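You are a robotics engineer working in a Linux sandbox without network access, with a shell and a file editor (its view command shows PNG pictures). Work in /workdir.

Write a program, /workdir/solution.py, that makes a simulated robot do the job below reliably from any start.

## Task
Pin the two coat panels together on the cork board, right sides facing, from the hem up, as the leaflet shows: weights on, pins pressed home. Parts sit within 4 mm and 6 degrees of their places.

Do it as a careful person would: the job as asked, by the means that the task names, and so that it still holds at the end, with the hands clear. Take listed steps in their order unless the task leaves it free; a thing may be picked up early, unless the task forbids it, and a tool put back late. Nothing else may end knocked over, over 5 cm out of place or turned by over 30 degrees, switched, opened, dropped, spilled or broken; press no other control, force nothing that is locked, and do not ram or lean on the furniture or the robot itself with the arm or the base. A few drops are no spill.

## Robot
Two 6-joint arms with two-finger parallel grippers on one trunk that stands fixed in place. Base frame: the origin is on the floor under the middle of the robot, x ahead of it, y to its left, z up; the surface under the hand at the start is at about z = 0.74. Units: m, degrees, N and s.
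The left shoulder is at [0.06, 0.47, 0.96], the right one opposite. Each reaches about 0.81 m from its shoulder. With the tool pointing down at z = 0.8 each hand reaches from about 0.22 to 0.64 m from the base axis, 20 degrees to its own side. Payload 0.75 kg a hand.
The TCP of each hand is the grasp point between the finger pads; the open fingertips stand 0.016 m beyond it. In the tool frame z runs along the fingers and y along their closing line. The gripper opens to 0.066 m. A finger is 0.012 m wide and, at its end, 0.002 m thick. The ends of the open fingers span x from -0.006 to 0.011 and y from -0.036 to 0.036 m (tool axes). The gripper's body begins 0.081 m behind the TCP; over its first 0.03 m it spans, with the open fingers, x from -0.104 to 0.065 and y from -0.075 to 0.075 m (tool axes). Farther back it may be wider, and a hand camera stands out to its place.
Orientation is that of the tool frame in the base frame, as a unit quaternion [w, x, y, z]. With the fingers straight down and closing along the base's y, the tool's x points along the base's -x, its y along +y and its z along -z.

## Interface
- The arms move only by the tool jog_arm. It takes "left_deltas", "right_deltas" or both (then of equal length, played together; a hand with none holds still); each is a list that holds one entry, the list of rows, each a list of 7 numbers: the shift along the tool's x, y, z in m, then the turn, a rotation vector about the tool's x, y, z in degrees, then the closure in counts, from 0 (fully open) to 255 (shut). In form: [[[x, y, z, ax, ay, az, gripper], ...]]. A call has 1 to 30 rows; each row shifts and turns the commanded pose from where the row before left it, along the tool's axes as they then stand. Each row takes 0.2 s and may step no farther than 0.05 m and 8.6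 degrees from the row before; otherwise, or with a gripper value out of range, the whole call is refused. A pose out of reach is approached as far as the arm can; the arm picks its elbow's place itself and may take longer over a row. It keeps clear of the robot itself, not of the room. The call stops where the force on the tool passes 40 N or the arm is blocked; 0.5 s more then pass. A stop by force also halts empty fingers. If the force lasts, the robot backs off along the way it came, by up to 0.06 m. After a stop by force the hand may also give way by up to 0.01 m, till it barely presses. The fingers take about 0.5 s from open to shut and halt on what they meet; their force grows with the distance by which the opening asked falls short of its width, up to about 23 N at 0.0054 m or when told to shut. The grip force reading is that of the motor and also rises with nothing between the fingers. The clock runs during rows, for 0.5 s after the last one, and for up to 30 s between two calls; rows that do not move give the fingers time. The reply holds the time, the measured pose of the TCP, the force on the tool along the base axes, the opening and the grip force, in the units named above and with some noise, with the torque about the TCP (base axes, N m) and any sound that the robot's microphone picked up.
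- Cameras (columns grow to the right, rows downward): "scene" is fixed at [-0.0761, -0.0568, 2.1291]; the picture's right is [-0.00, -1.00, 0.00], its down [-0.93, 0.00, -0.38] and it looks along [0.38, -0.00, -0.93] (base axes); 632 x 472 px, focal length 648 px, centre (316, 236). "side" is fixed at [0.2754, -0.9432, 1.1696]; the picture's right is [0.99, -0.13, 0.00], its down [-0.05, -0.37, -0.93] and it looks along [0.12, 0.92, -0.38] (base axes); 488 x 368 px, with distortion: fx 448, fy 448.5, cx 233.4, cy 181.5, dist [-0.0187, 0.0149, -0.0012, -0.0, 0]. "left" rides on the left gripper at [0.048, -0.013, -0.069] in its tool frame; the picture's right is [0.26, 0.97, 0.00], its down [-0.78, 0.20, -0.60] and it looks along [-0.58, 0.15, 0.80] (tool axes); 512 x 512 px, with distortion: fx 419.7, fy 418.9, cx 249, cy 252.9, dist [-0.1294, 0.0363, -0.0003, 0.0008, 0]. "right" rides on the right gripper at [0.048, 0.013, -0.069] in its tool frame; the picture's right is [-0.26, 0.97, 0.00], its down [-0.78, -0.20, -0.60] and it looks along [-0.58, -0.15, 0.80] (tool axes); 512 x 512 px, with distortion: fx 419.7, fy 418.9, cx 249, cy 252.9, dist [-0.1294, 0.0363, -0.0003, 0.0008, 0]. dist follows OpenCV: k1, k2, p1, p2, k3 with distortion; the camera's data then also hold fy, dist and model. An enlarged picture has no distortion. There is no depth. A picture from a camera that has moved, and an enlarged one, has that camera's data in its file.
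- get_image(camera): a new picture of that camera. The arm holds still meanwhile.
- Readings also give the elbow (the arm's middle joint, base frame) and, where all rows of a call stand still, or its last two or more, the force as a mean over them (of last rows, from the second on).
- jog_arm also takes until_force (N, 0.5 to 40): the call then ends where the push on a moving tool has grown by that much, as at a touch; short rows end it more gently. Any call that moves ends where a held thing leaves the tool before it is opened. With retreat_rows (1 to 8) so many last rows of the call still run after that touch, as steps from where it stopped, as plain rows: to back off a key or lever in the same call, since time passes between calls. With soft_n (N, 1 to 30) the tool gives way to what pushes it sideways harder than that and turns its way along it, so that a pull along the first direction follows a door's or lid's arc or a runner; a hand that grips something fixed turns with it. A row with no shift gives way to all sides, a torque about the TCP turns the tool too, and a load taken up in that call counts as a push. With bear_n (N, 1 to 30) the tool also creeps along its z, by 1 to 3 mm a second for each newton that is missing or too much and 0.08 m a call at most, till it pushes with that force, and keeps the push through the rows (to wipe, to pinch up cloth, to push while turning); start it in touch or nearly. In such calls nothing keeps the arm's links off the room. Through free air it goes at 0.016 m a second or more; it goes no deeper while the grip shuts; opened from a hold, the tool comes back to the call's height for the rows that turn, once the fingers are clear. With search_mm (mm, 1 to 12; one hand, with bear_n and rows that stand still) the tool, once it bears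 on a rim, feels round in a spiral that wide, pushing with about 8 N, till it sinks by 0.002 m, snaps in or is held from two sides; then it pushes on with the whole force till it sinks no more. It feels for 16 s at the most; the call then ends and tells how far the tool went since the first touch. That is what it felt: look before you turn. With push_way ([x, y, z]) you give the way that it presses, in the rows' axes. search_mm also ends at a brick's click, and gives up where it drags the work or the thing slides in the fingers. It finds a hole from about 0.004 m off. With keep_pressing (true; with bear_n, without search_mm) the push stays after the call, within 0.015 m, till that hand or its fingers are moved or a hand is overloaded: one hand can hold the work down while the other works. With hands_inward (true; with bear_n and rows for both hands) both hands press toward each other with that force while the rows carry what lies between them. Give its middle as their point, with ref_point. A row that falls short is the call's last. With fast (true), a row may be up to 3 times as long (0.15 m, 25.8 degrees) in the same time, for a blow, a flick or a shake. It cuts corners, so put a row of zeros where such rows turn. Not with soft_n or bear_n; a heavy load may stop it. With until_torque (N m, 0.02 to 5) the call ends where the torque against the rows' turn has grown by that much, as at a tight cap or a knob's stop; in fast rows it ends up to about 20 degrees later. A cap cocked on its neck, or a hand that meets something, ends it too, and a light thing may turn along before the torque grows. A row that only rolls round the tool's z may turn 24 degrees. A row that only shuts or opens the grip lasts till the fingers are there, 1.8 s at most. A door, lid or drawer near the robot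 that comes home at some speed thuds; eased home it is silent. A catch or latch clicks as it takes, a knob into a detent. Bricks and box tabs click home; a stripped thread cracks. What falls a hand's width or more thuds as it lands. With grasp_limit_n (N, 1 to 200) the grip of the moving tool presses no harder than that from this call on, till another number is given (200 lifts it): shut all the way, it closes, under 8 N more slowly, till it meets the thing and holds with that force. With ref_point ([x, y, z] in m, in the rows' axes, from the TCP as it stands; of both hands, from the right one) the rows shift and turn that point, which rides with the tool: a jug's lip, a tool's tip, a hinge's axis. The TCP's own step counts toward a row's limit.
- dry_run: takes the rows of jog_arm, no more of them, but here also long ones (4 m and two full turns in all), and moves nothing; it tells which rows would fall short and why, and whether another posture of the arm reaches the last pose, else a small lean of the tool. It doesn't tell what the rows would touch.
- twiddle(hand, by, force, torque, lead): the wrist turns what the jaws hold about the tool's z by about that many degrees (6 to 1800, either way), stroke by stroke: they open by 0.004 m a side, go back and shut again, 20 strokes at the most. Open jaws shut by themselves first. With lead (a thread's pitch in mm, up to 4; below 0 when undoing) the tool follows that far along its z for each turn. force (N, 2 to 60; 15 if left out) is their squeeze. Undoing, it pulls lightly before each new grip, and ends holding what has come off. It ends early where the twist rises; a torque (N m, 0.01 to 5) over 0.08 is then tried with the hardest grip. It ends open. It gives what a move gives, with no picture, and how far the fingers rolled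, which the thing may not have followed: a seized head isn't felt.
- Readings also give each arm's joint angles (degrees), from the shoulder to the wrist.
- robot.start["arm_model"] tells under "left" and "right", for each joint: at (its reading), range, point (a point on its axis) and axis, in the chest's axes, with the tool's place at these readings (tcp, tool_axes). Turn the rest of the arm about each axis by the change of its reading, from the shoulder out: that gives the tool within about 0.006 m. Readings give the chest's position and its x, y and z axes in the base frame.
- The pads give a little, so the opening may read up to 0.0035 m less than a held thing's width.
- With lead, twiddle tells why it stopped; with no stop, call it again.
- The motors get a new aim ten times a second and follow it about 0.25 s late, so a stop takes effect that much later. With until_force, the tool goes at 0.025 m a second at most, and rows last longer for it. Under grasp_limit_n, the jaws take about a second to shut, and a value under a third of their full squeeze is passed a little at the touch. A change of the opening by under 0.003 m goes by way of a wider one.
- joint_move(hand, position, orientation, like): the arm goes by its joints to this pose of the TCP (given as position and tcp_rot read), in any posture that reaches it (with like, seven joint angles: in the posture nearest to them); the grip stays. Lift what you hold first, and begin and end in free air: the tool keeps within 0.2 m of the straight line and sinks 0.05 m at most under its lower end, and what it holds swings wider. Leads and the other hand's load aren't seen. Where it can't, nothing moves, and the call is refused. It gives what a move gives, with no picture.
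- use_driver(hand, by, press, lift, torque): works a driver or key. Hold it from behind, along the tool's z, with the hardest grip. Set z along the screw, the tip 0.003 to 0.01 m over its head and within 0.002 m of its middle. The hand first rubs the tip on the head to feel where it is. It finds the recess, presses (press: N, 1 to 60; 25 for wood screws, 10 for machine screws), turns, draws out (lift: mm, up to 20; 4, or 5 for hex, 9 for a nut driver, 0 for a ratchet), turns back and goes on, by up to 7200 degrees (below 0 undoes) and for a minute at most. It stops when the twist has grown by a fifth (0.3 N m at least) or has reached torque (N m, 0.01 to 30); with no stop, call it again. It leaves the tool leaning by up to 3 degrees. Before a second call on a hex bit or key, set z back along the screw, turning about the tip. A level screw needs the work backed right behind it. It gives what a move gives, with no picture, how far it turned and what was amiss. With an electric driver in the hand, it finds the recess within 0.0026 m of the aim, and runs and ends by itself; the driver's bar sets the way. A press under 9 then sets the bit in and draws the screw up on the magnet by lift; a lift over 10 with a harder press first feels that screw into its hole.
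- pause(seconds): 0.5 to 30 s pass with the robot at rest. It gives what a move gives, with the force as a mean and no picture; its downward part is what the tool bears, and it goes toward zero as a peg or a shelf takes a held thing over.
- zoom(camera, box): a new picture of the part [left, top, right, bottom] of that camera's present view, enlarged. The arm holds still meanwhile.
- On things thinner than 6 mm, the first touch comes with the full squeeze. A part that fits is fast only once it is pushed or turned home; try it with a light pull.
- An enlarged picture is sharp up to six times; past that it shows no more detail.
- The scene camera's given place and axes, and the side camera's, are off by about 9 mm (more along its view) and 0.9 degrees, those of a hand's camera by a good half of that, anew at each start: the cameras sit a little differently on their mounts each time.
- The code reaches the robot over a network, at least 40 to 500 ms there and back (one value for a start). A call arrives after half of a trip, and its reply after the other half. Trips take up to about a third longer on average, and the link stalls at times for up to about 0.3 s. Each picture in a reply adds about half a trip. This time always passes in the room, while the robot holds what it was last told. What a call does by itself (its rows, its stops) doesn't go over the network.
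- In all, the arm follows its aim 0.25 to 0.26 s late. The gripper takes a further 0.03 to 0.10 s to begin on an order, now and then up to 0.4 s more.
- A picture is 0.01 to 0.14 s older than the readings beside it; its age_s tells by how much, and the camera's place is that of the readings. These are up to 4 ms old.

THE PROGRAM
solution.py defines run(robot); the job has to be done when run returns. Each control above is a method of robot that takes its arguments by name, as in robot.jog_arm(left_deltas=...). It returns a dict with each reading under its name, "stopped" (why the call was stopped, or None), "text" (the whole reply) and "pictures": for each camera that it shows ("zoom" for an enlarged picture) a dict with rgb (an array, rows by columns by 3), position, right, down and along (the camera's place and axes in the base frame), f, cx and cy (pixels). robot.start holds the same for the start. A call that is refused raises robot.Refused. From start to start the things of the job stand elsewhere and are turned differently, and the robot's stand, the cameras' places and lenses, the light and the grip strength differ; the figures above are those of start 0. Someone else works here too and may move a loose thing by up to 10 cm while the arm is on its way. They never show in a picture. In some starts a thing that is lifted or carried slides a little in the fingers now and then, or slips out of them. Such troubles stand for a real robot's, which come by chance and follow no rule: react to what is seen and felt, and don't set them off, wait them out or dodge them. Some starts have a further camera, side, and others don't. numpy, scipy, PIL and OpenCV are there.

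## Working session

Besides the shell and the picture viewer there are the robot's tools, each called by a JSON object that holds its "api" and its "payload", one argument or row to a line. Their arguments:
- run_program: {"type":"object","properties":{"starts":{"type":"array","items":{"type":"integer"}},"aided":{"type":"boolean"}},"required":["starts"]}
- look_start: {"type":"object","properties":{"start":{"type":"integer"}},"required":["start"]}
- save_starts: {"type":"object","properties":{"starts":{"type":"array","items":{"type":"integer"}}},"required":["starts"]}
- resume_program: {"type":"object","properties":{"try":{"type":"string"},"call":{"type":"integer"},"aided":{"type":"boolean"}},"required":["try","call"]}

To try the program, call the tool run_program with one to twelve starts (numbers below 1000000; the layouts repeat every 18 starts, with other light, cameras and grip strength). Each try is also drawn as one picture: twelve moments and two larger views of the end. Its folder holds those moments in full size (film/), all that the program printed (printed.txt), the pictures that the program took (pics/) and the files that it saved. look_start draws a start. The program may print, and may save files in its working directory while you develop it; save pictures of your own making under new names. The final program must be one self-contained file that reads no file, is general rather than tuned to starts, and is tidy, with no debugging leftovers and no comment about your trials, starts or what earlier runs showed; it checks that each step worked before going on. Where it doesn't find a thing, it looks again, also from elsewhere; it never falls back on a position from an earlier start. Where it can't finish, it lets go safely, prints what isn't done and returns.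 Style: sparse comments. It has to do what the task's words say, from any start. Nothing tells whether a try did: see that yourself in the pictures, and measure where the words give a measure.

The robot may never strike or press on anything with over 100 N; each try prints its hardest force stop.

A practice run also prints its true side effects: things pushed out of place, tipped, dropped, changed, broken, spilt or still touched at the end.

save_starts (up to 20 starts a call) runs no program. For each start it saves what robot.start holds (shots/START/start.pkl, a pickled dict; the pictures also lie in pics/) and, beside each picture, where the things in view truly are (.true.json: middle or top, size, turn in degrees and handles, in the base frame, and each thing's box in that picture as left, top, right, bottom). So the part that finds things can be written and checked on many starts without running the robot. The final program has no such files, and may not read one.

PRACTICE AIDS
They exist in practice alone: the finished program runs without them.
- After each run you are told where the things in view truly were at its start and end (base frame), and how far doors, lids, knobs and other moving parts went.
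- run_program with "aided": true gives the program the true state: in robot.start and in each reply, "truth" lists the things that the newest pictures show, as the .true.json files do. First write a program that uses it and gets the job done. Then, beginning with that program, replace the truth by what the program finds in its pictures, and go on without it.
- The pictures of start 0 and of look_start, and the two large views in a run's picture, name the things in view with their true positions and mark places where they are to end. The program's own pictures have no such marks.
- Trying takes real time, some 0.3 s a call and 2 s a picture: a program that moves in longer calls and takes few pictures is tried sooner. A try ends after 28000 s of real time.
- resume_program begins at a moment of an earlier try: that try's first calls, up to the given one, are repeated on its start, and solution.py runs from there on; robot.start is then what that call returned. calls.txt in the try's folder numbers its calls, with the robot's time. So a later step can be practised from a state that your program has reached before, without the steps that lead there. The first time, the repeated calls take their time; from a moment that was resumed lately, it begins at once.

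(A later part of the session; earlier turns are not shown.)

View /workdir/tmp/m.png

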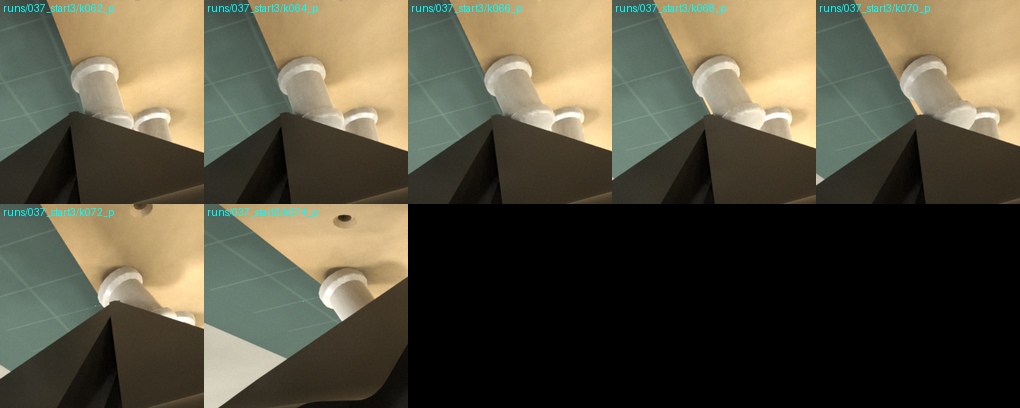

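```bash
cd /workdir && ls && wc -l src/*.py && cat src/a_geom.py src/b_kit.py
```

```text
L
R
S
__pycache__
build.sh
exp
mont.py
off.py
pics
runs
shots
solution.py
src
start0
tmp
   247 src/a_geom.py
    53 src/b_kit.py
   364 src/c_arm.py
   360 src/d_vision.py
    65 src/dbg.py
    67 src/e_room.py
   182 src/e_turned.py
   162 src/f_job.py
   238 src/g_panels.py
   201 src/h_things.py
   207 src/i_pins.py
  2146 total
"""Pins two coat panels together on the cork board, following the leaflet."""
from functools import cached_property, partial
from itertools import product

import cv2
import numpy as np
from scipy import ndimage
from scipy.optimize import linprog
from scipy.spatial.transform import Rotation

X, Y, Z = np.eye(3)
DOWN = np.diag([-1.0, 1.0, -1.0])


# ---------------------------------------------------------------- geometry

def mm(*values):
    return np.array(values, float) / 1000


def norm(v):
    return np.linalg.norm(v, axis=-1)


def unit(v):
    return v / np.maximum(norm(v), 1e-12)[..., None]


def wrap(degrees):
    return (degrees + 180) % 360 - 180


def heading(v):
    return np.degrees(np.arctan2(v[1], v[0]))


def angle(a, b):
    return np.degrees(np.arccos(np.clip(unit(a) @ unit(b), -1, 1)))


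def spin(vector):
    return cv2.Rodrigues(np.array(vector, float))[0]


def turn_of(matrix):
    return Rotation.from_matrix(matrix[:3, :3]).as_rotvec()


def rot(axis, degrees):
    return spin(np.radians(degrees) * axis)


def swing(a, b):
    """The shortest rotation that takes direction a to direction b."""
    return rot(unit(np.cross(a, b)), angle(a, b))


def frame(position=(0, 0, 0), rotation=np.eye(3)):
    pose = np.eye(4)
    pose[:3, :3], pose[:3, 3] = rotation, position
    return pose


def inv(pose):
    return frame(-pose[:3, :3].T @ pose[:3, 3], pose[:3, :3].T)


def apply(pose, points):
    return np.asarray(points, float) @ pose[:3, :3].T + pose[:3, 3]


def shifted(pose, by):
    return frame(pose[:3, 3] + by, pose[:3, :3])


def twisted(pose, twist):
    return frame(pose[:3, 3] + twist[:3], spin(twist[3:]) @ pose[:3, :3])


def twist_between(a, b):
    return np.r_[b[:3, 3] - a[:3, 3], turn_of(b[:3, :3] @ a[:3, :3].T)]


def placing(point, at, rotation):
    """The pose with this rotation that puts its own point at a given place."""
    return frame(at - rotation @ point, rotation)


def lean(yaw, tilt=0):
    """Tool axes with the fingers tilted from the vertical toward the heading yaw."""
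    return rot(Z, yaw) @ rot(Y, -tilt) @ DOWN


def lift(points, z=0.0):
    points = np.asarray(points, float)
    return np.concatenate([points[..., :2], np.broadcast_to(z, points.shape[:-1])[..., None]], -1)


def cheapest(options, what):
    """The option with the lowest finite cost, which comes first in each."""
    best = min(options, key=lambda option: option[0], default=(np.inf,))
    if not np.isfinite(best[0]):
        raise Failure(f"there is no way to {what}")
    log('   cheapest', what, best[0])  # DBG
    return best[1:]


def ranked(options):
    return sorted((option for option in options if np.isfinite(option[0])), key=lambda option: option[0])


def rectangle(x0, x1, y0, y1):
    return np.array([[x0, y0], [x1, y0], [x1, y1], [x0, y1]], float)


def walk(polygon, step):
    """Points along an anticlockwise polygon, with their outward normals."""
    edges = np.roll(polygon, -1, 0) - polygon
    ends = np.cumsum(norm(edges))
    s = np.arange(step / 2, ends[-1], step)
    i = np.searchsorted(ends, s)
    along = unit(edges)[i]
    points = polygon[i] + edges[i] - along * (ends[i] - s)[:, None]
    return lift(points), lift(np.c_[along[:, 1], -along[:, 0]])


def outside(polygon, points):
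    """Signed distance of points from a polygon, positive outside."""
    contour = (polygon * 1000).astype(np.float32)
    return np.array([-cv2.pointPolygonTest(contour, (float(p[0] * 1000), float(p[1] * 1000)), True)
                     for p in np.atleast_2d(points)]) / 1000


# ---------------------------------------------------------------- pictures

class View:
    """A picture with its lens; pose is the best estimate of where the camera was."""

    def __init__(self, picture):
        self.rgb = np.asarray(picture["rgb"], np.float32)
        self.soft = blur(self.rgb, 0.8)
        self.size = np.array(self.rgb.shape[1::-1])
        self.f = np.array([picture["f"], picture.get("fy", picture["f"])], float)
        self.c = np.array([picture["cx"], picture["cy"]], float) - 0.5
        self.dist = np.array(picture.get("dist", np.zeros(5)), float)
        u, _, vt = np.linalg.svd(np.c_[picture["right"], picture["down"], picture["along"]])
        self.given = frame(picture["position"], u @ vt)
        self.pose = self.given
        self.q = self.tool = None
        self.hidden = []
        self.grains = {}

    def bend(self, xy):
        k1, k2, p1, p2, k3 = self.dist
        x, y = xy[..., 0], xy[..., 1]
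        r2 = np.minimum(x * x + y * y, 1.5)
        k = 1 + r2 * (k1 + r2 * (k2 + r2 * k3))
        return np.stack([x * k + 2 * p1 * x * y + p2 * (r2 + 2 * x * x),
                         y * k + p1 * (r2 + 2 * y * y) + 2 * p2 * x * y], -1)

    def project(self, points, pose=None):
        local = apply(inv(self.pose if pose is None else pose), points)
        xy = np.clip(local[..., :2] / np.maximum(local[..., 2:], 1e-6), -4, 4)
        return (self.bend(xy) if self.dist.any() else xy) * self.f + self.c

    def rays(self, pixels):
        seen = xy = (np.asarray(pixels, float) - self.c) / self.f
        for _ in range(8 if self.dist.any() else 0):
            xy = xy + seen - self.bend(xy)
        return unit(lift(xy, 1.0)) @ self.pose[:3, :3].T

    def ground(self, pixels, z):
        rays, eye = self.rays(pixels), self.pose[:3, 3]
        return eye + rays * ((z - eye[2]) / rays[..., 2:])

    def shows(self, pixels, margin=2):
        return ((pixels >= margin) & (pixels <= self.size - 1 - margin)).all(-1)

    @cached_property
    def mask(self):
        mask = np.ones(self.rgb.shape[:2], np.float32)
        for piece in self.hidden:
            cv2.fillConvexPoly(mask, cv2.convexHull(self.project(piece).round().astype(np.int32)), 0)
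        return cv2.erode(mask, np.ones((7, 7)))

    def clear(self, pixels):
        """Whether pixels lie in the picture and are not covered by the robot."""
        return self.shows(pixels) & (sample(self.mask, pixels) > 0.5)

    def grain(self, sigma):
        level = max(round(3 * np.log2(sigma)), -1)
        if level not in self.grains:
            self.grains[level] = grain(self.rgb, 2 ** (level / 3))
        return self.grains[level]

    def pixel_size(self, points):
        return norm(points - self.pose[:3, 3]) / self.f[0]


def zoom_box(view, pixels, least):
    low, high = pixels.min(0), pixels.max(0)
    size = view.size * np.clip(((high - low) / view.size).max(), least / view.size[0], 0.98)
    corner = np.clip((low + high - size) / 2, 0, view.size - size)
    return [*corner, *(corner + size)]


def sample(image, pixels):
    flat = np.asarray(pixels, np.float32).reshape(-1, pixels.shape[-2], 2)
    values = cv2.remap(image, flat, None, cv2.INTER_LINEAR, borderMode=cv2.BORDER_REPLICATE)
    return values.reshape(pixels.shape[:-1] + image.shape[2:])


def blur(image, sigma):
    return cv2.GaussianBlur(image, (0, 0), sigma)


def grain(rgb, sigma):
    """The direction of edges as a double-angle vector, whose length nears 1 where they are clear."""
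    level = np.log(blur(rgb, sigma) + 30)
    a, b = (cv2.Sobel(level, -1, *order) * sigma / 8 for order in ((1, 0), (0, 1)))
    power = (a * a + b * b).sum(2, keepdims=True)
    return np.dstack([(a * a - b * b).sum(2), 2 * (a * b).sum(2)]) / (power + 0.04 * np.sqrt(power) + 2e-4)


def doubled(directions):
    a, b = np.moveaxis(unit(directions), -1, 0)
    return np.stack([a * a - b * b, 2 * a * b], -1).astype(np.float32)


def peaks(profiles):
    """Sub-sample place and height of the maximum of each row."""
    i = profiles[:, 1:-1].argmax(1) + 1
    a, b, c = (profiles[np.arange(len(i)), i + k] for k in (-1, 0, 1))
    return i + np.clip((a - c) / (2 * np.minimum(a - 2 * b + c, -1e-9)), -1, 1), b


def fit(residuals, x, sigma, centre=0.0, rounds=6, scale=2.0):
    """Robust Gauss-Newton with a Gaussian prior. Returns the fit, its residuals and covariance."""
    x, sigma = np.array(x, float), np.asarray(sigma, float)
    for k in range(rounds):
        r = residuals(x)
        jacobian = np.array([(residuals(x + step * 1e-4) - r) / 1e-4 for step in np.diag(sigma)]).T
        width = max(scale, 3 * np.median(abs(r))) if len(r) and k < rounds - 2 else scale
        weighted = jacobian.T / (1 + (r / width) ** 2)
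        covariance = np.linalg.inv(weighted @ jacobian + np.eye(len(x)))
        x = x - sigma * (covariance @ (weighted @ r + (x - centre) / sigma))
    return x, residuals(x), covariance * np.outer(sigma, sigma)


# ---------------------------------------------------------------- the kit
# The working frame lies on the mat's middle, x from hem to neck. The board's frame lies on its
# cork; a panel's frame is the board's once the panel is in place, at half its thickness.

MAT_ABOVE_FLOOR, TABLE, CORK, THICK = 0.749, -0.009, 0.016, 0.002
MAT = rectangle(-0.18, 0.18, -0.44, 0.44)
WORK_AREA = MAT[0] - 0.05, MAT[2] + (0.08, 0.06)
WIDER_AREA = MAT[0] - (0.15, 0.17), MAT[2] + 0.17
LEAFLET = rectangle(0.21, 0.6, -0.21, 0.33)
GRID = 0.02
BLOCK, BLOCK_TOP = rectangle(-0.13, 0.11, -0.3755, -0.2955), 0.015
RESTS, REST_TOP = [rectangle(x - 0.006, x + 0.006, *y) for x in (-0.075, 0.075)
                   for y in ((-0.225, -0.155), (0.178, 0.245))], 0.014
STAGES = mm((0, -200), (0, -160), (-130, -190), (-135, -130), (-30, -130), (0, -250), (0, 160), (-135, 135))
BOARD = rectangle(-0.165, 0.165, -0.095, 0.095)
RAIL, RAIL_TOP = rectangle(-0.1465, -0.1405, -0.07, 0.07), 0.008
STOPS, STOP_RADIUS = mm((-112, -63.3), (68, -43)), 0.003
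HOLES = np.c_[np.linspace(-0.1258, 0.1122, 9),
              mm(-50.7, -46.2, -41.6, -36.7, -31.5, -27.8, -27.7, -30.1, -26.2), np.zeros(9)]
HOLE_RADIUS = 0.00208
DOTS = HOLES * X - 0.0826 * Y
RINGS = mm((-114.8, 25.2, 0), (-51.8, 16.2, 0))
PIN_COLOURS = ["red", "white", "white", "white", "red", "white", "white", "white", "red"]

HEM_BAND, GYRATION = -0.132, 0.085
SEAM_EDGE = [(-140, -64.2), (-120, -60.8), (-66, -52.4), (-8, -42.5), (8, -40.2), (21, -38.8),
             (34, -38), (45, -38.1), (66, -39.3), (83, -41.2), (93, -41.3), (101, -40.4),
             (109, -38.4), (116, -35.6), (123, -32), (128.3, -28.5), (133.3, -24.5), (146, -11.8)]
WIDE = mm(*SEAM_EDGE, (146, 2), (128, 6), (120, 14), (118, 30), (79, 25.6), (46, 20.6), (33, 20.8),
          (16.6, 22.8), (-8.4, 28.2), (-51.6, 40), (-89, 50.8), (-140, 66.2))
NARROW = mm(*SEAM_EDGE, (146, 8.1), (125, 4.3), (103.4, -2.1), (91, -3.9), (81, -4.5), (61, -4.3),
            (48, -3.3), (23, -3.1), (-7, -3.9), (-46.6, -5.9), (-140, -11.7))


def circle(centre, radius, count=12):
    a = np.arange(count) * 2 * np.pi / count
    return np.asarray(centre)[:2] + radius * np.c_[np.cos(a), np.sin(a)]


def rims(centres, radius, count):
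    """Points on circles, with normals toward their middles."""
    points = np.concatenate([lift(circle(c, radius, count)) for c in centres])
    return points, np.tile(-lift(circle((0, 0), 1, count)), (len(centres), 1))


class Failure(Exception):
    """A step that could not be done."""


class Miss(Failure):
    """A pin that did not enter its hole."""
```

```bash
cd /workdir && cat src/c_arm.py
```

```text
# ---------------------------------------------------------------- arms

UPPER_ARM, FOREARM, HAND, CRANK = 0.30595, 0.2999, 0.1997, 11.25
LOW = np.array([-170, -95, 20, -170, -100, -172.0])
HIGH = np.array([170, 69, 160, 170, 123, 172.0])
SLOW_STEP = np.array([4, 2, 3, 7, 7, 7])
RUN_UP = np.array([0.2, 0.5, 0.2, 0.6, 0.6, 0.6])
STIFFNESS = np.array([4.6, 4.6, 4.6, 0.8, 0.8, 0.8])
FULL_OPENING = 0.0661
TIP = mm(3.5, 0, 16.3)
TIP_CORNERS = mm((-1.5, 0, 16.3), (8.5, 0, 16.3))
FINGER_END = np.array([corner + back * np.array([spread, 0, -1]) + side * (0.0015 + 0.29 * back) * Y
                       for corner, spread in zip(TIP_CORNERS, (-0.22, 0.22))
                       for back in np.arange(0, 0.005, 0.0003) for side in (-1, 1)]
                      + [point + side * 0.0015 * Y for point in np.linspace(*TIP_CORNERS, 30) for side in (-1, 1)])
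BENCH_EDGE, BENCH_TOP = 0.135, -0.12


def chain(q):
    """Tool pose, joint places and joint axes, seen from the shoulder."""
    waist = rot(Z, q[0])
    elbow = waist @ rot(Y, q[1] + CRANK)[:, 2] * UPPER_ARM
    forearm = waist @ rot(Y, q[1] + q[2]) @ rot(Z, q[3])
    wrist = elbow + forearm[:, 2] * FOREARM
    tool = forearm @ rot(Y, q[4]) @ rot(Z, q[5])
    places = np.array([np.zeros(3), np.zeros(3), elbow, wrist, wrist, wrist])
    axes = np.array([Z, waist[:, 1], waist[:, 1], forearm[:, 2], forearm[:, 1], tool[:, 2]])
    return frame(wrist + tool[:, 2] * HAND, tool), places, axes


def jacobian(q, point=np.zeros(3)):
    pose, places, axes = chain(q)
    return pose, np.r_[np.cross(axes, apply(pose, point) - places).T, axes.T]


def joints_near(q, pose, rounds=5, damping=0.004):
    """Damped inverse kinematics, which keeps the wrist calm where its axes line up."""
    weights = np.array([1, 1, 1, 0.1, 0.1, 0.1])
    for _ in range(rounds):
        at, j = jacobian(q)
        j = j * weights[:, None]
        error = twist_between(at, pose) * weights
        q = q + np.degrees(np.linalg.solve(j.T @ j + damping ** 2 * np.eye(6), j.T @ error))
    return q


def postures(pose):
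    """The elbow-up joint angles within range that give this pose."""
    wrist = pose[:3, 3] - pose[:3, 2] * HAND
    d = norm(wrist)
    if not 0.1 < d < UPPER_ARM + FOREARM:
        return []
    bend = np.degrees(np.arccos((d * d - UPPER_ARM ** 2 - FOREARM ** 2) / (2 * UPPER_ARM * FOREARM)))
    upper = angle(wrist, Z) - np.degrees(np.arccos((d * d + UPPER_ARM ** 2 - FOREARM ** 2) / (2 * d * UPPER_ARM)))
    m = (rot(Z, heading(wrist)) @ rot(Y, upper + bend)).T @ pose[:3, :3]
    q = np.array([heading(wrist), upper - CRANK, bend + CRANK,
                  heading(m[:, 2]), angle(m[:, 2], Z), heading((-m[2, 0], m[2, 1]))])
    flipped = wrap(q * (1, 1, 1, 1, -1, 1) + (0, 0, 0, 180, 0, 180))
    return [p for p in (q, flipped) if (p > LOW).all() and (p < HIGH).all()]


def strain(q):
    """Grows toward the joints' limits and toward a stretched arm."""
    room = np.minimum(q - LOW, HIGH - q)
    if room.min() < 0:
        return np.inf
    return (np.maximum(1 - room / (20, 8, 20, 20, 15, 15), 0) ** 2).sum() * 2 + (q[3] / 120) ** 2 + (q[5] / 400) ** 2


def hand_points(opening):
    """Points on the outside of the fingers, and on the rest of the hand."""
    fingers = [(x, side * (opening / 2 + y), 0.0163 - back)
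               for back in mm(0, 3, 6, 10, 14, 19, 24, 30, 38, 48, 60, 70) for side in (-1, 1)
               for x in (-0.0015 - 0.26 * back, 0.0035, 0.0085 + 0.26 * back)
               for y in (0.02 * back, min(0.0015 + 0.29 * back, 0.021))]
    camera = [(x, y, z) for x, z in mm((55, -64), (60, -71), (65, -78)) for y in mm(-24, -12, 0, 12, 24)]
    rail = [(x, y, z) for x in mm(-24, 24) for y in np.linspace(-0.075, 0.075, 11) for z in mm(-72, -100)]
    mount = [(x, y, z) for x, z in mm((-65, -110), (-85, -102), (-102, -95), (-107, -106), (-112, -117), (-100, -135))
             for y in mm(-23, -12, 0, 12, 23)]
    wrist = [(x, y, z) for x in mm(-30, 30) for y in mm(-35, 35) for z in mm(-130, -170, -220)]
    return np.array(fingers), np.array(camera + rail + mount + wrist)


def reaching(point, rotation, depth, back=0.003):
    """The tool pose with the fingers' ends at a point, their lowest corner depth below it."""
    pose = placing(TIP - back * Z, point, rotation)
    return shifted(pose, Z * (point[2] - depth - apply(pose, TIP_CORNERS)[:, 2].min()))


class Rig:
    """The robot and its newest readings."""

    def __init__(self, robot):
        self.robot = robot
        self.reading = robot.start
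        self.snaps = 0

    def call(self, control, **arguments):
        reply = getattr(self.robot, control)(**arguments)
        if "clock" in reply:
            self.reading = reply
        heard = "".join(line for line in reply["text"].splitlines() if line.startswith("heard"))
        self.snaps += ("snap" in heard) - ("pop" in heard)
        return reply

    def picture(self, camera, box=None):
        if box is None:
            return View(self.call("get_image", camera=camera)["pictures"][camera])
        return View(self.call("zoom", camera=camera, box=[int(round(v)) for v in box])["pictures"]["zoom"])


class Arm:
    """One arm, with its own calibration and with its joints' sag and friction compensated."""

    # stand (shift, turn), joint zeros, camera mount (shift, turn)
    DOUBT = np.r_[0.025, 0.025, 0.004, [0.004] * 3, 0.03, 0.015, 0.015, [0.05] * 3, [0.007] * 3, [0.007] * 3]

    def __init__(self, rig, name):
        self.rig, self.name = rig, name
        self.side = 1 if name == "left" else -1
        self.signs = np.array([-self.side, 1, 1, -self.side, 1, -self.side])
        start = rig.robot.start
        self.shoulder = frame(np.add(start["chest position"], start["arm_model"][name]["point"][1]))
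        self.stand = self.shoulder
        self.lens = View(start["pictures"][name])
        self.mount = inv(self.read_pose()) @ inv(self.shoulder) @ self.lens.given
        self.gaze = self.mount[:3, :3] @ unit(np.array([0, -0.3, 1]))
        self.learnt = np.zeros((2, 6))
        self.aim = self.read_pose()
        self.closure = 0
        self.load, self.berth = np.zeros((0, 3)), None
        self.bias = np.zeros(3)
        self.cached = None, None
        self.forget()

    def forget(self):
        self.errors, self.spread, self.fixes = np.zeros(18), np.diag(self.DOUBT ** 2), []

    def read(self, what):
        return self.rig.reading[f"{self.name}_{what}"]

    def read_pose(self):
        rotation = Rotation.from_quat(np.roll(self.read("tcp_rot"), -1)).as_matrix()
        return inv(self.shoulder) @ frame(self.read("position"), rotation)

    @property
    def q(self):
        if self.cached[0] is not self.rig.reading:
            rounded = np.delete(self.read("joint angles"), 2) * self.signs
            self.cached = self.rig.reading, joints_near(rounded, self.read_pose(), 1, 0.08)
        return self.cached[1]

    @property
    def opening(self):
        return self.read("opening")

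    @property
    def pose(self):
        return self.pose_at(self.q)

    @property
    def base(self):
        return twisted(self.stand, self.errors[:6])

    def pose_at(self, q, errors=None):
        errors = self.errors if errors is None else errors
        return twisted(self.stand, errors[:6]) @ chain(q + np.degrees(errors[6:12]))[0]

    def camera_at(self, q, errors=None):
        errors = self.errors if errors is None else errors
        return self.pose_at(q, errors) @ twisted(self.mount, errors[12:])

    def from_shoulder(self, pose):
        return inv(self.base) @ pose

    def bearing(self, point):
        return heading(point - self.stand[:3, 3])

    def solve(self, pose, near=None):
        """Joint angles for a pose, or None if it is out of reach."""
        options = [q - np.degrees(self.errors[6:12]) for q in postures(self.from_shoulder(pose))]
        if near is None:
            return min(options, key=lambda q: abs(q[3]) + 0.3 * abs(q[5]), default=None)
        return min(options, key=lambda q: norm(q - near), default=None)

    def follow(self, q, pose):
        zeros = np.degrees(self.errors[6:12])
        return joints_near(q + zeros, self.from_shoulder(pose)) - zeros

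    def access(self, pose, rise):
        """Strain of a straight approach to a pose, and the posture it starts from."""
        best = np.inf, None
        for q in postures(self.from_shoulder(pose)):
            q = q - np.degrees(self.errors[6:12])
            if abs(q[3]) < 125:
                above = self.follow(q, shifted(pose, rise))
                miss = twist_between(self.pose_at(above), shifted(pose, rise))
                cost = max(strain(q), strain(above)) + (abs(above - q).max() / 30) ** 2
                if norm(miss[:3]) < 0.003 and norm(miss[3:]) < 0.05 and cost < best[0]:
                    best = cost, above
        return best

    def line(self, q, goal, step):
        """Joint angles along the straight line from posture q to a pose."""
        start = self.pose_at(q)
        twist = twist_between(start, goal)
        count = int(max(norm(twist[:3]) / step, norm(twist[3:]) / min(0.1, 8 * step))) + 1
        path = []
        for k in range(1, count + 1):
            q = self.follow(q, twisted(start, twist * k / count))
            path.append(q)
        return path

    def photo(self, around=None, least=90):
        """A picture from the hand, enlarged on the given points if there are any."""
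        box = None
        if around is not None:
            box = zoom_box(self.lens, self.lens.project(around, self.camera_at(self.q)), least)
        view = self.rig.picture(self.name, box)
        view.q = joints_near(self.q, inv(self.shoulder) @ view.given @ inv(self.mount), 1, 0.08)
        view.tool, view.pose = self.pose_at(view.q), self.camera_at(view.q)
        view.hidden = self.silhouettes(view.q)[:2]
        return view

    def silhouettes(self, q=None):
        """Corners of convex pieces that cover the fingers, the hand and the arm."""
        q = self.q if q is None else q
        pose = self.pose_at(q)
        fingers, rest = hand_points(self.opening)
        pieces = [fingers[side * fingers[:, 1] >= 0] for side in (-1, 1)]
        pieces += [rest[:15], rest[15:59], rest[59:89], rest[89:]]
        joints = apply(self.base, chain(q + np.degrees(self.errors[6:12]))[1])
        ball = 0.055 * np.r_[np.eye(3), -np.eye(3)]
        return [apply(pose, p) for p in pieces] + [np.r_[joints[i] + ball, joints[i + 1] + ball] for i in (1, 2)]

    def calibrate(self, q, seen, covariance):
        """Takes in one sighting of the hand camera's true pose."""
        floor = np.diag([0.00015] * 3 + [0.0005] * 3) ** 2
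        self.fixes.append((q, seen, np.linalg.inv(np.linalg.cholesky(covariance + floor))))

        def residuals(errors):
            return np.concatenate([w @ twist_between(self.camera_at(at, errors), pose) for at, pose, w in self.fixes])

        self.errors, misfit, self.spread = fit(residuals, self.errors, self.DOUBT, rounds=4, scale=4)
        return misfit

    def doubt_at(self, q):
        """How far off the calibration may be in this posture, in m."""
        pose = self.camera_at(q)
        j = np.array([twist_between(pose, self.camera_at(q, self.errors + e * 1e-5)) for e in np.eye(18)]).T
        j = j * 1e5 * np.array([1, 1, 1, 0.1, 0.1, 0.1])[:, None]
        return np.sqrt(np.trace(j @ self.spread @ j.T))

    def lead(self, q, way):
        """What to add to the joints' aim so that they come to rest at q, moving this way."""
        pose, places, axes = chain(q)
        lever = (np.cross(pose[:3, 3] - 0.15 * pose[:3, 2] - places, -Z) * axes).sum(1)
        sag = lever * (0, 0, 0, 11, 11, 0)
        rising = np.array([0.18, 0.9 - 2.3 * lever[1], 0.28, 0.2, 0.23, 0.28]) + self.learnt[0]
        falling = np.array([-0.18, -0.45 - 4.85 * lever[1], -0.7, -0.2, -0.27, -0.28]) + self.learnt[1]
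        return (rising + falling) / 2 + way * (rising - falling) / 2 - sag

    def learn(self, goal, way, moved, gain):
        miss = np.clip(goal - self.q, -0.8, 0.8) * (abs(goal - self.q)[:3].max() < 1.5)
        if abs(goal[4]) < 15:
            miss[[3, 5]] = 0
        for row, sign in enumerate((1, -1)):
            self.learnt[row] += gain * miss * ((way * sign > 0.9) & moved)
        self.learnt = np.clip(self.learnt, -1.2, 1.2)

    def drive(self, aim, like):
        pose = self.shoulder @ aim
        try:
            if not self.rig.call("joint_move", hand=self.name, position=pose[:3, 3].tolist(),
                                 orientation=np.roll(Rotation.from_matrix(pose[:3, :3]).as_quat(), 1).tolist(),
                                 like=np.insert(like * self.signs, 2, 0).tolist())["stopped"]:
                self.aim = aim
                return
            log('   at', self.q, 'to', like, self.read('force'))  # DBG
            self.aim = self.read_pose()
        except self.rig.robot.Refused:
            pass
        start, end = joints_near(self.q, self.aim), joints_near(like, aim)
        arrived = self.send(np.linspace(start, end, 2 + int((abs(end - start) / SLOW_STEP).max()))[1:])
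        if not arrived or norm((self.read_pose() - aim)[:3, 3]) > 0.06:
            raise Failure(f"the {self.name} arm was stopped")

    def jump(self, q):
        """A move by the joints, through free air."""
        before = self.q
        way = np.tanh(10 * (q - before))
        aim = np.clip(q + self.lead(q, way), LOW - 2, HIGH + 0.7)
        self.drive(chain(aim)[0], aim)
        self.learn(q, way, abs(q - before) > 4, 0.2)

    def rest(self):
        """Unloads the joints' friction, so that the arm does not creep on."""
        self.send([self.q + self.lead(self.q, 0)])

    def poise(self, pose):
        """Comes to a pose with every joint already bearing the way that takes the tool down."""
        q = self.follow(self.q, pose)
        way = np.where(self.follow(q, shifted(pose, -0.005 * Z)) < q, -1, 1)
        back, there = q - way * RUN_UP + self.lead(q, -way), q + self.lead(q, way)
        above = there - way * RUN_UP * np.eye(6)[1]
        self.send([back, back, (back + above) / 2, above, above, (above + there) / 2, there, there])
        return way

    def sink(self, poses, forces, way):
        """Goes on down through poses, leaning on the tool with a vertical force at each."""
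        aims, q = [], self.q
        for pose, force in zip(poses, forces):
            q = self.follow(q, pose)
            aims.append(q + self.lead(q, way) - jacobian(q, TIP)[1][2] * force / STIFFNESS)
        return self.send(aims + aims[-1:])

    def send(self, aims, closures=None):
        """Plays aims for the joints as rows; tells whether they all ran."""
        rows = []
        for k, aim in enumerate(aims):
            self.closure = self.closure if closures is None else closures[k]
            start = self.aim
            goal = start if aim is None else chain(np.clip(aim, LOW - 2, HIGH + 0.7))[0]
            twist = twist_between(start, goal)
            count = int(max(norm(twist[:3]) / 0.048, norm(twist[3:]) / 0.145)) + 1
            for part in range(1, count + 1):
                pose = twisted(start, twist * part / count)
                step = inv(self.aim) @ pose
                rows.append([*step[:3, 3].tolist(), *np.degrees(turn_of(step)).tolist(), int(self.closure)])
                self.aim = pose
        for first in range(0, len(rows), 30):
            if self.rig.call("jog_arm", **{f"{self.name}_deltas": [rows[first:first + 30]]})["stopped"]:
                self.aim = self.read_pose()
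                return False
        return True

    def glide(self, *goals, step=0.012, free=True):
        """Straight moves through poses, ending with the joints' friction unloaded."""
        aims, q, way = [], self.q, np.zeros(6)
        for goal in goals:
            path = self.line(q, goal, step)
            for ahead in path:
                turned = np.clip((ahead - q) * len(path) / 0.04, -1, 1) ** 3
                if len(path) > 1 and abs(turned - way)[:3].max() > 0.7:
                    aims.append(q + self.lead(q, 0.9 * turned))
                q, way = ahead, turned
                aims.append(q + self.lead(q, way))
        done = self.send(aims + [aims[-1], q + self.lead(q, 0)])
        if done and free:
            self.learn(q, way, True, 0.25)
        return done

    def grip(self, opening, rows=1):
        closure = np.clip(round(255 * (1 - opening / FULL_OPENING)), 0, 255)
        if closure != self.closure:
            now = 255 * (1 - self.opening / FULL_OPENING)
            self.send([None] * rows, np.clip(np.linspace(now, closure, rows + 1)[1:].round(), 0, 255))
        return self.opening

    def release(self, slack):
        self.grip(self.opening + slack, 4)
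        self.load, self.berth = self.load[:0], None
```

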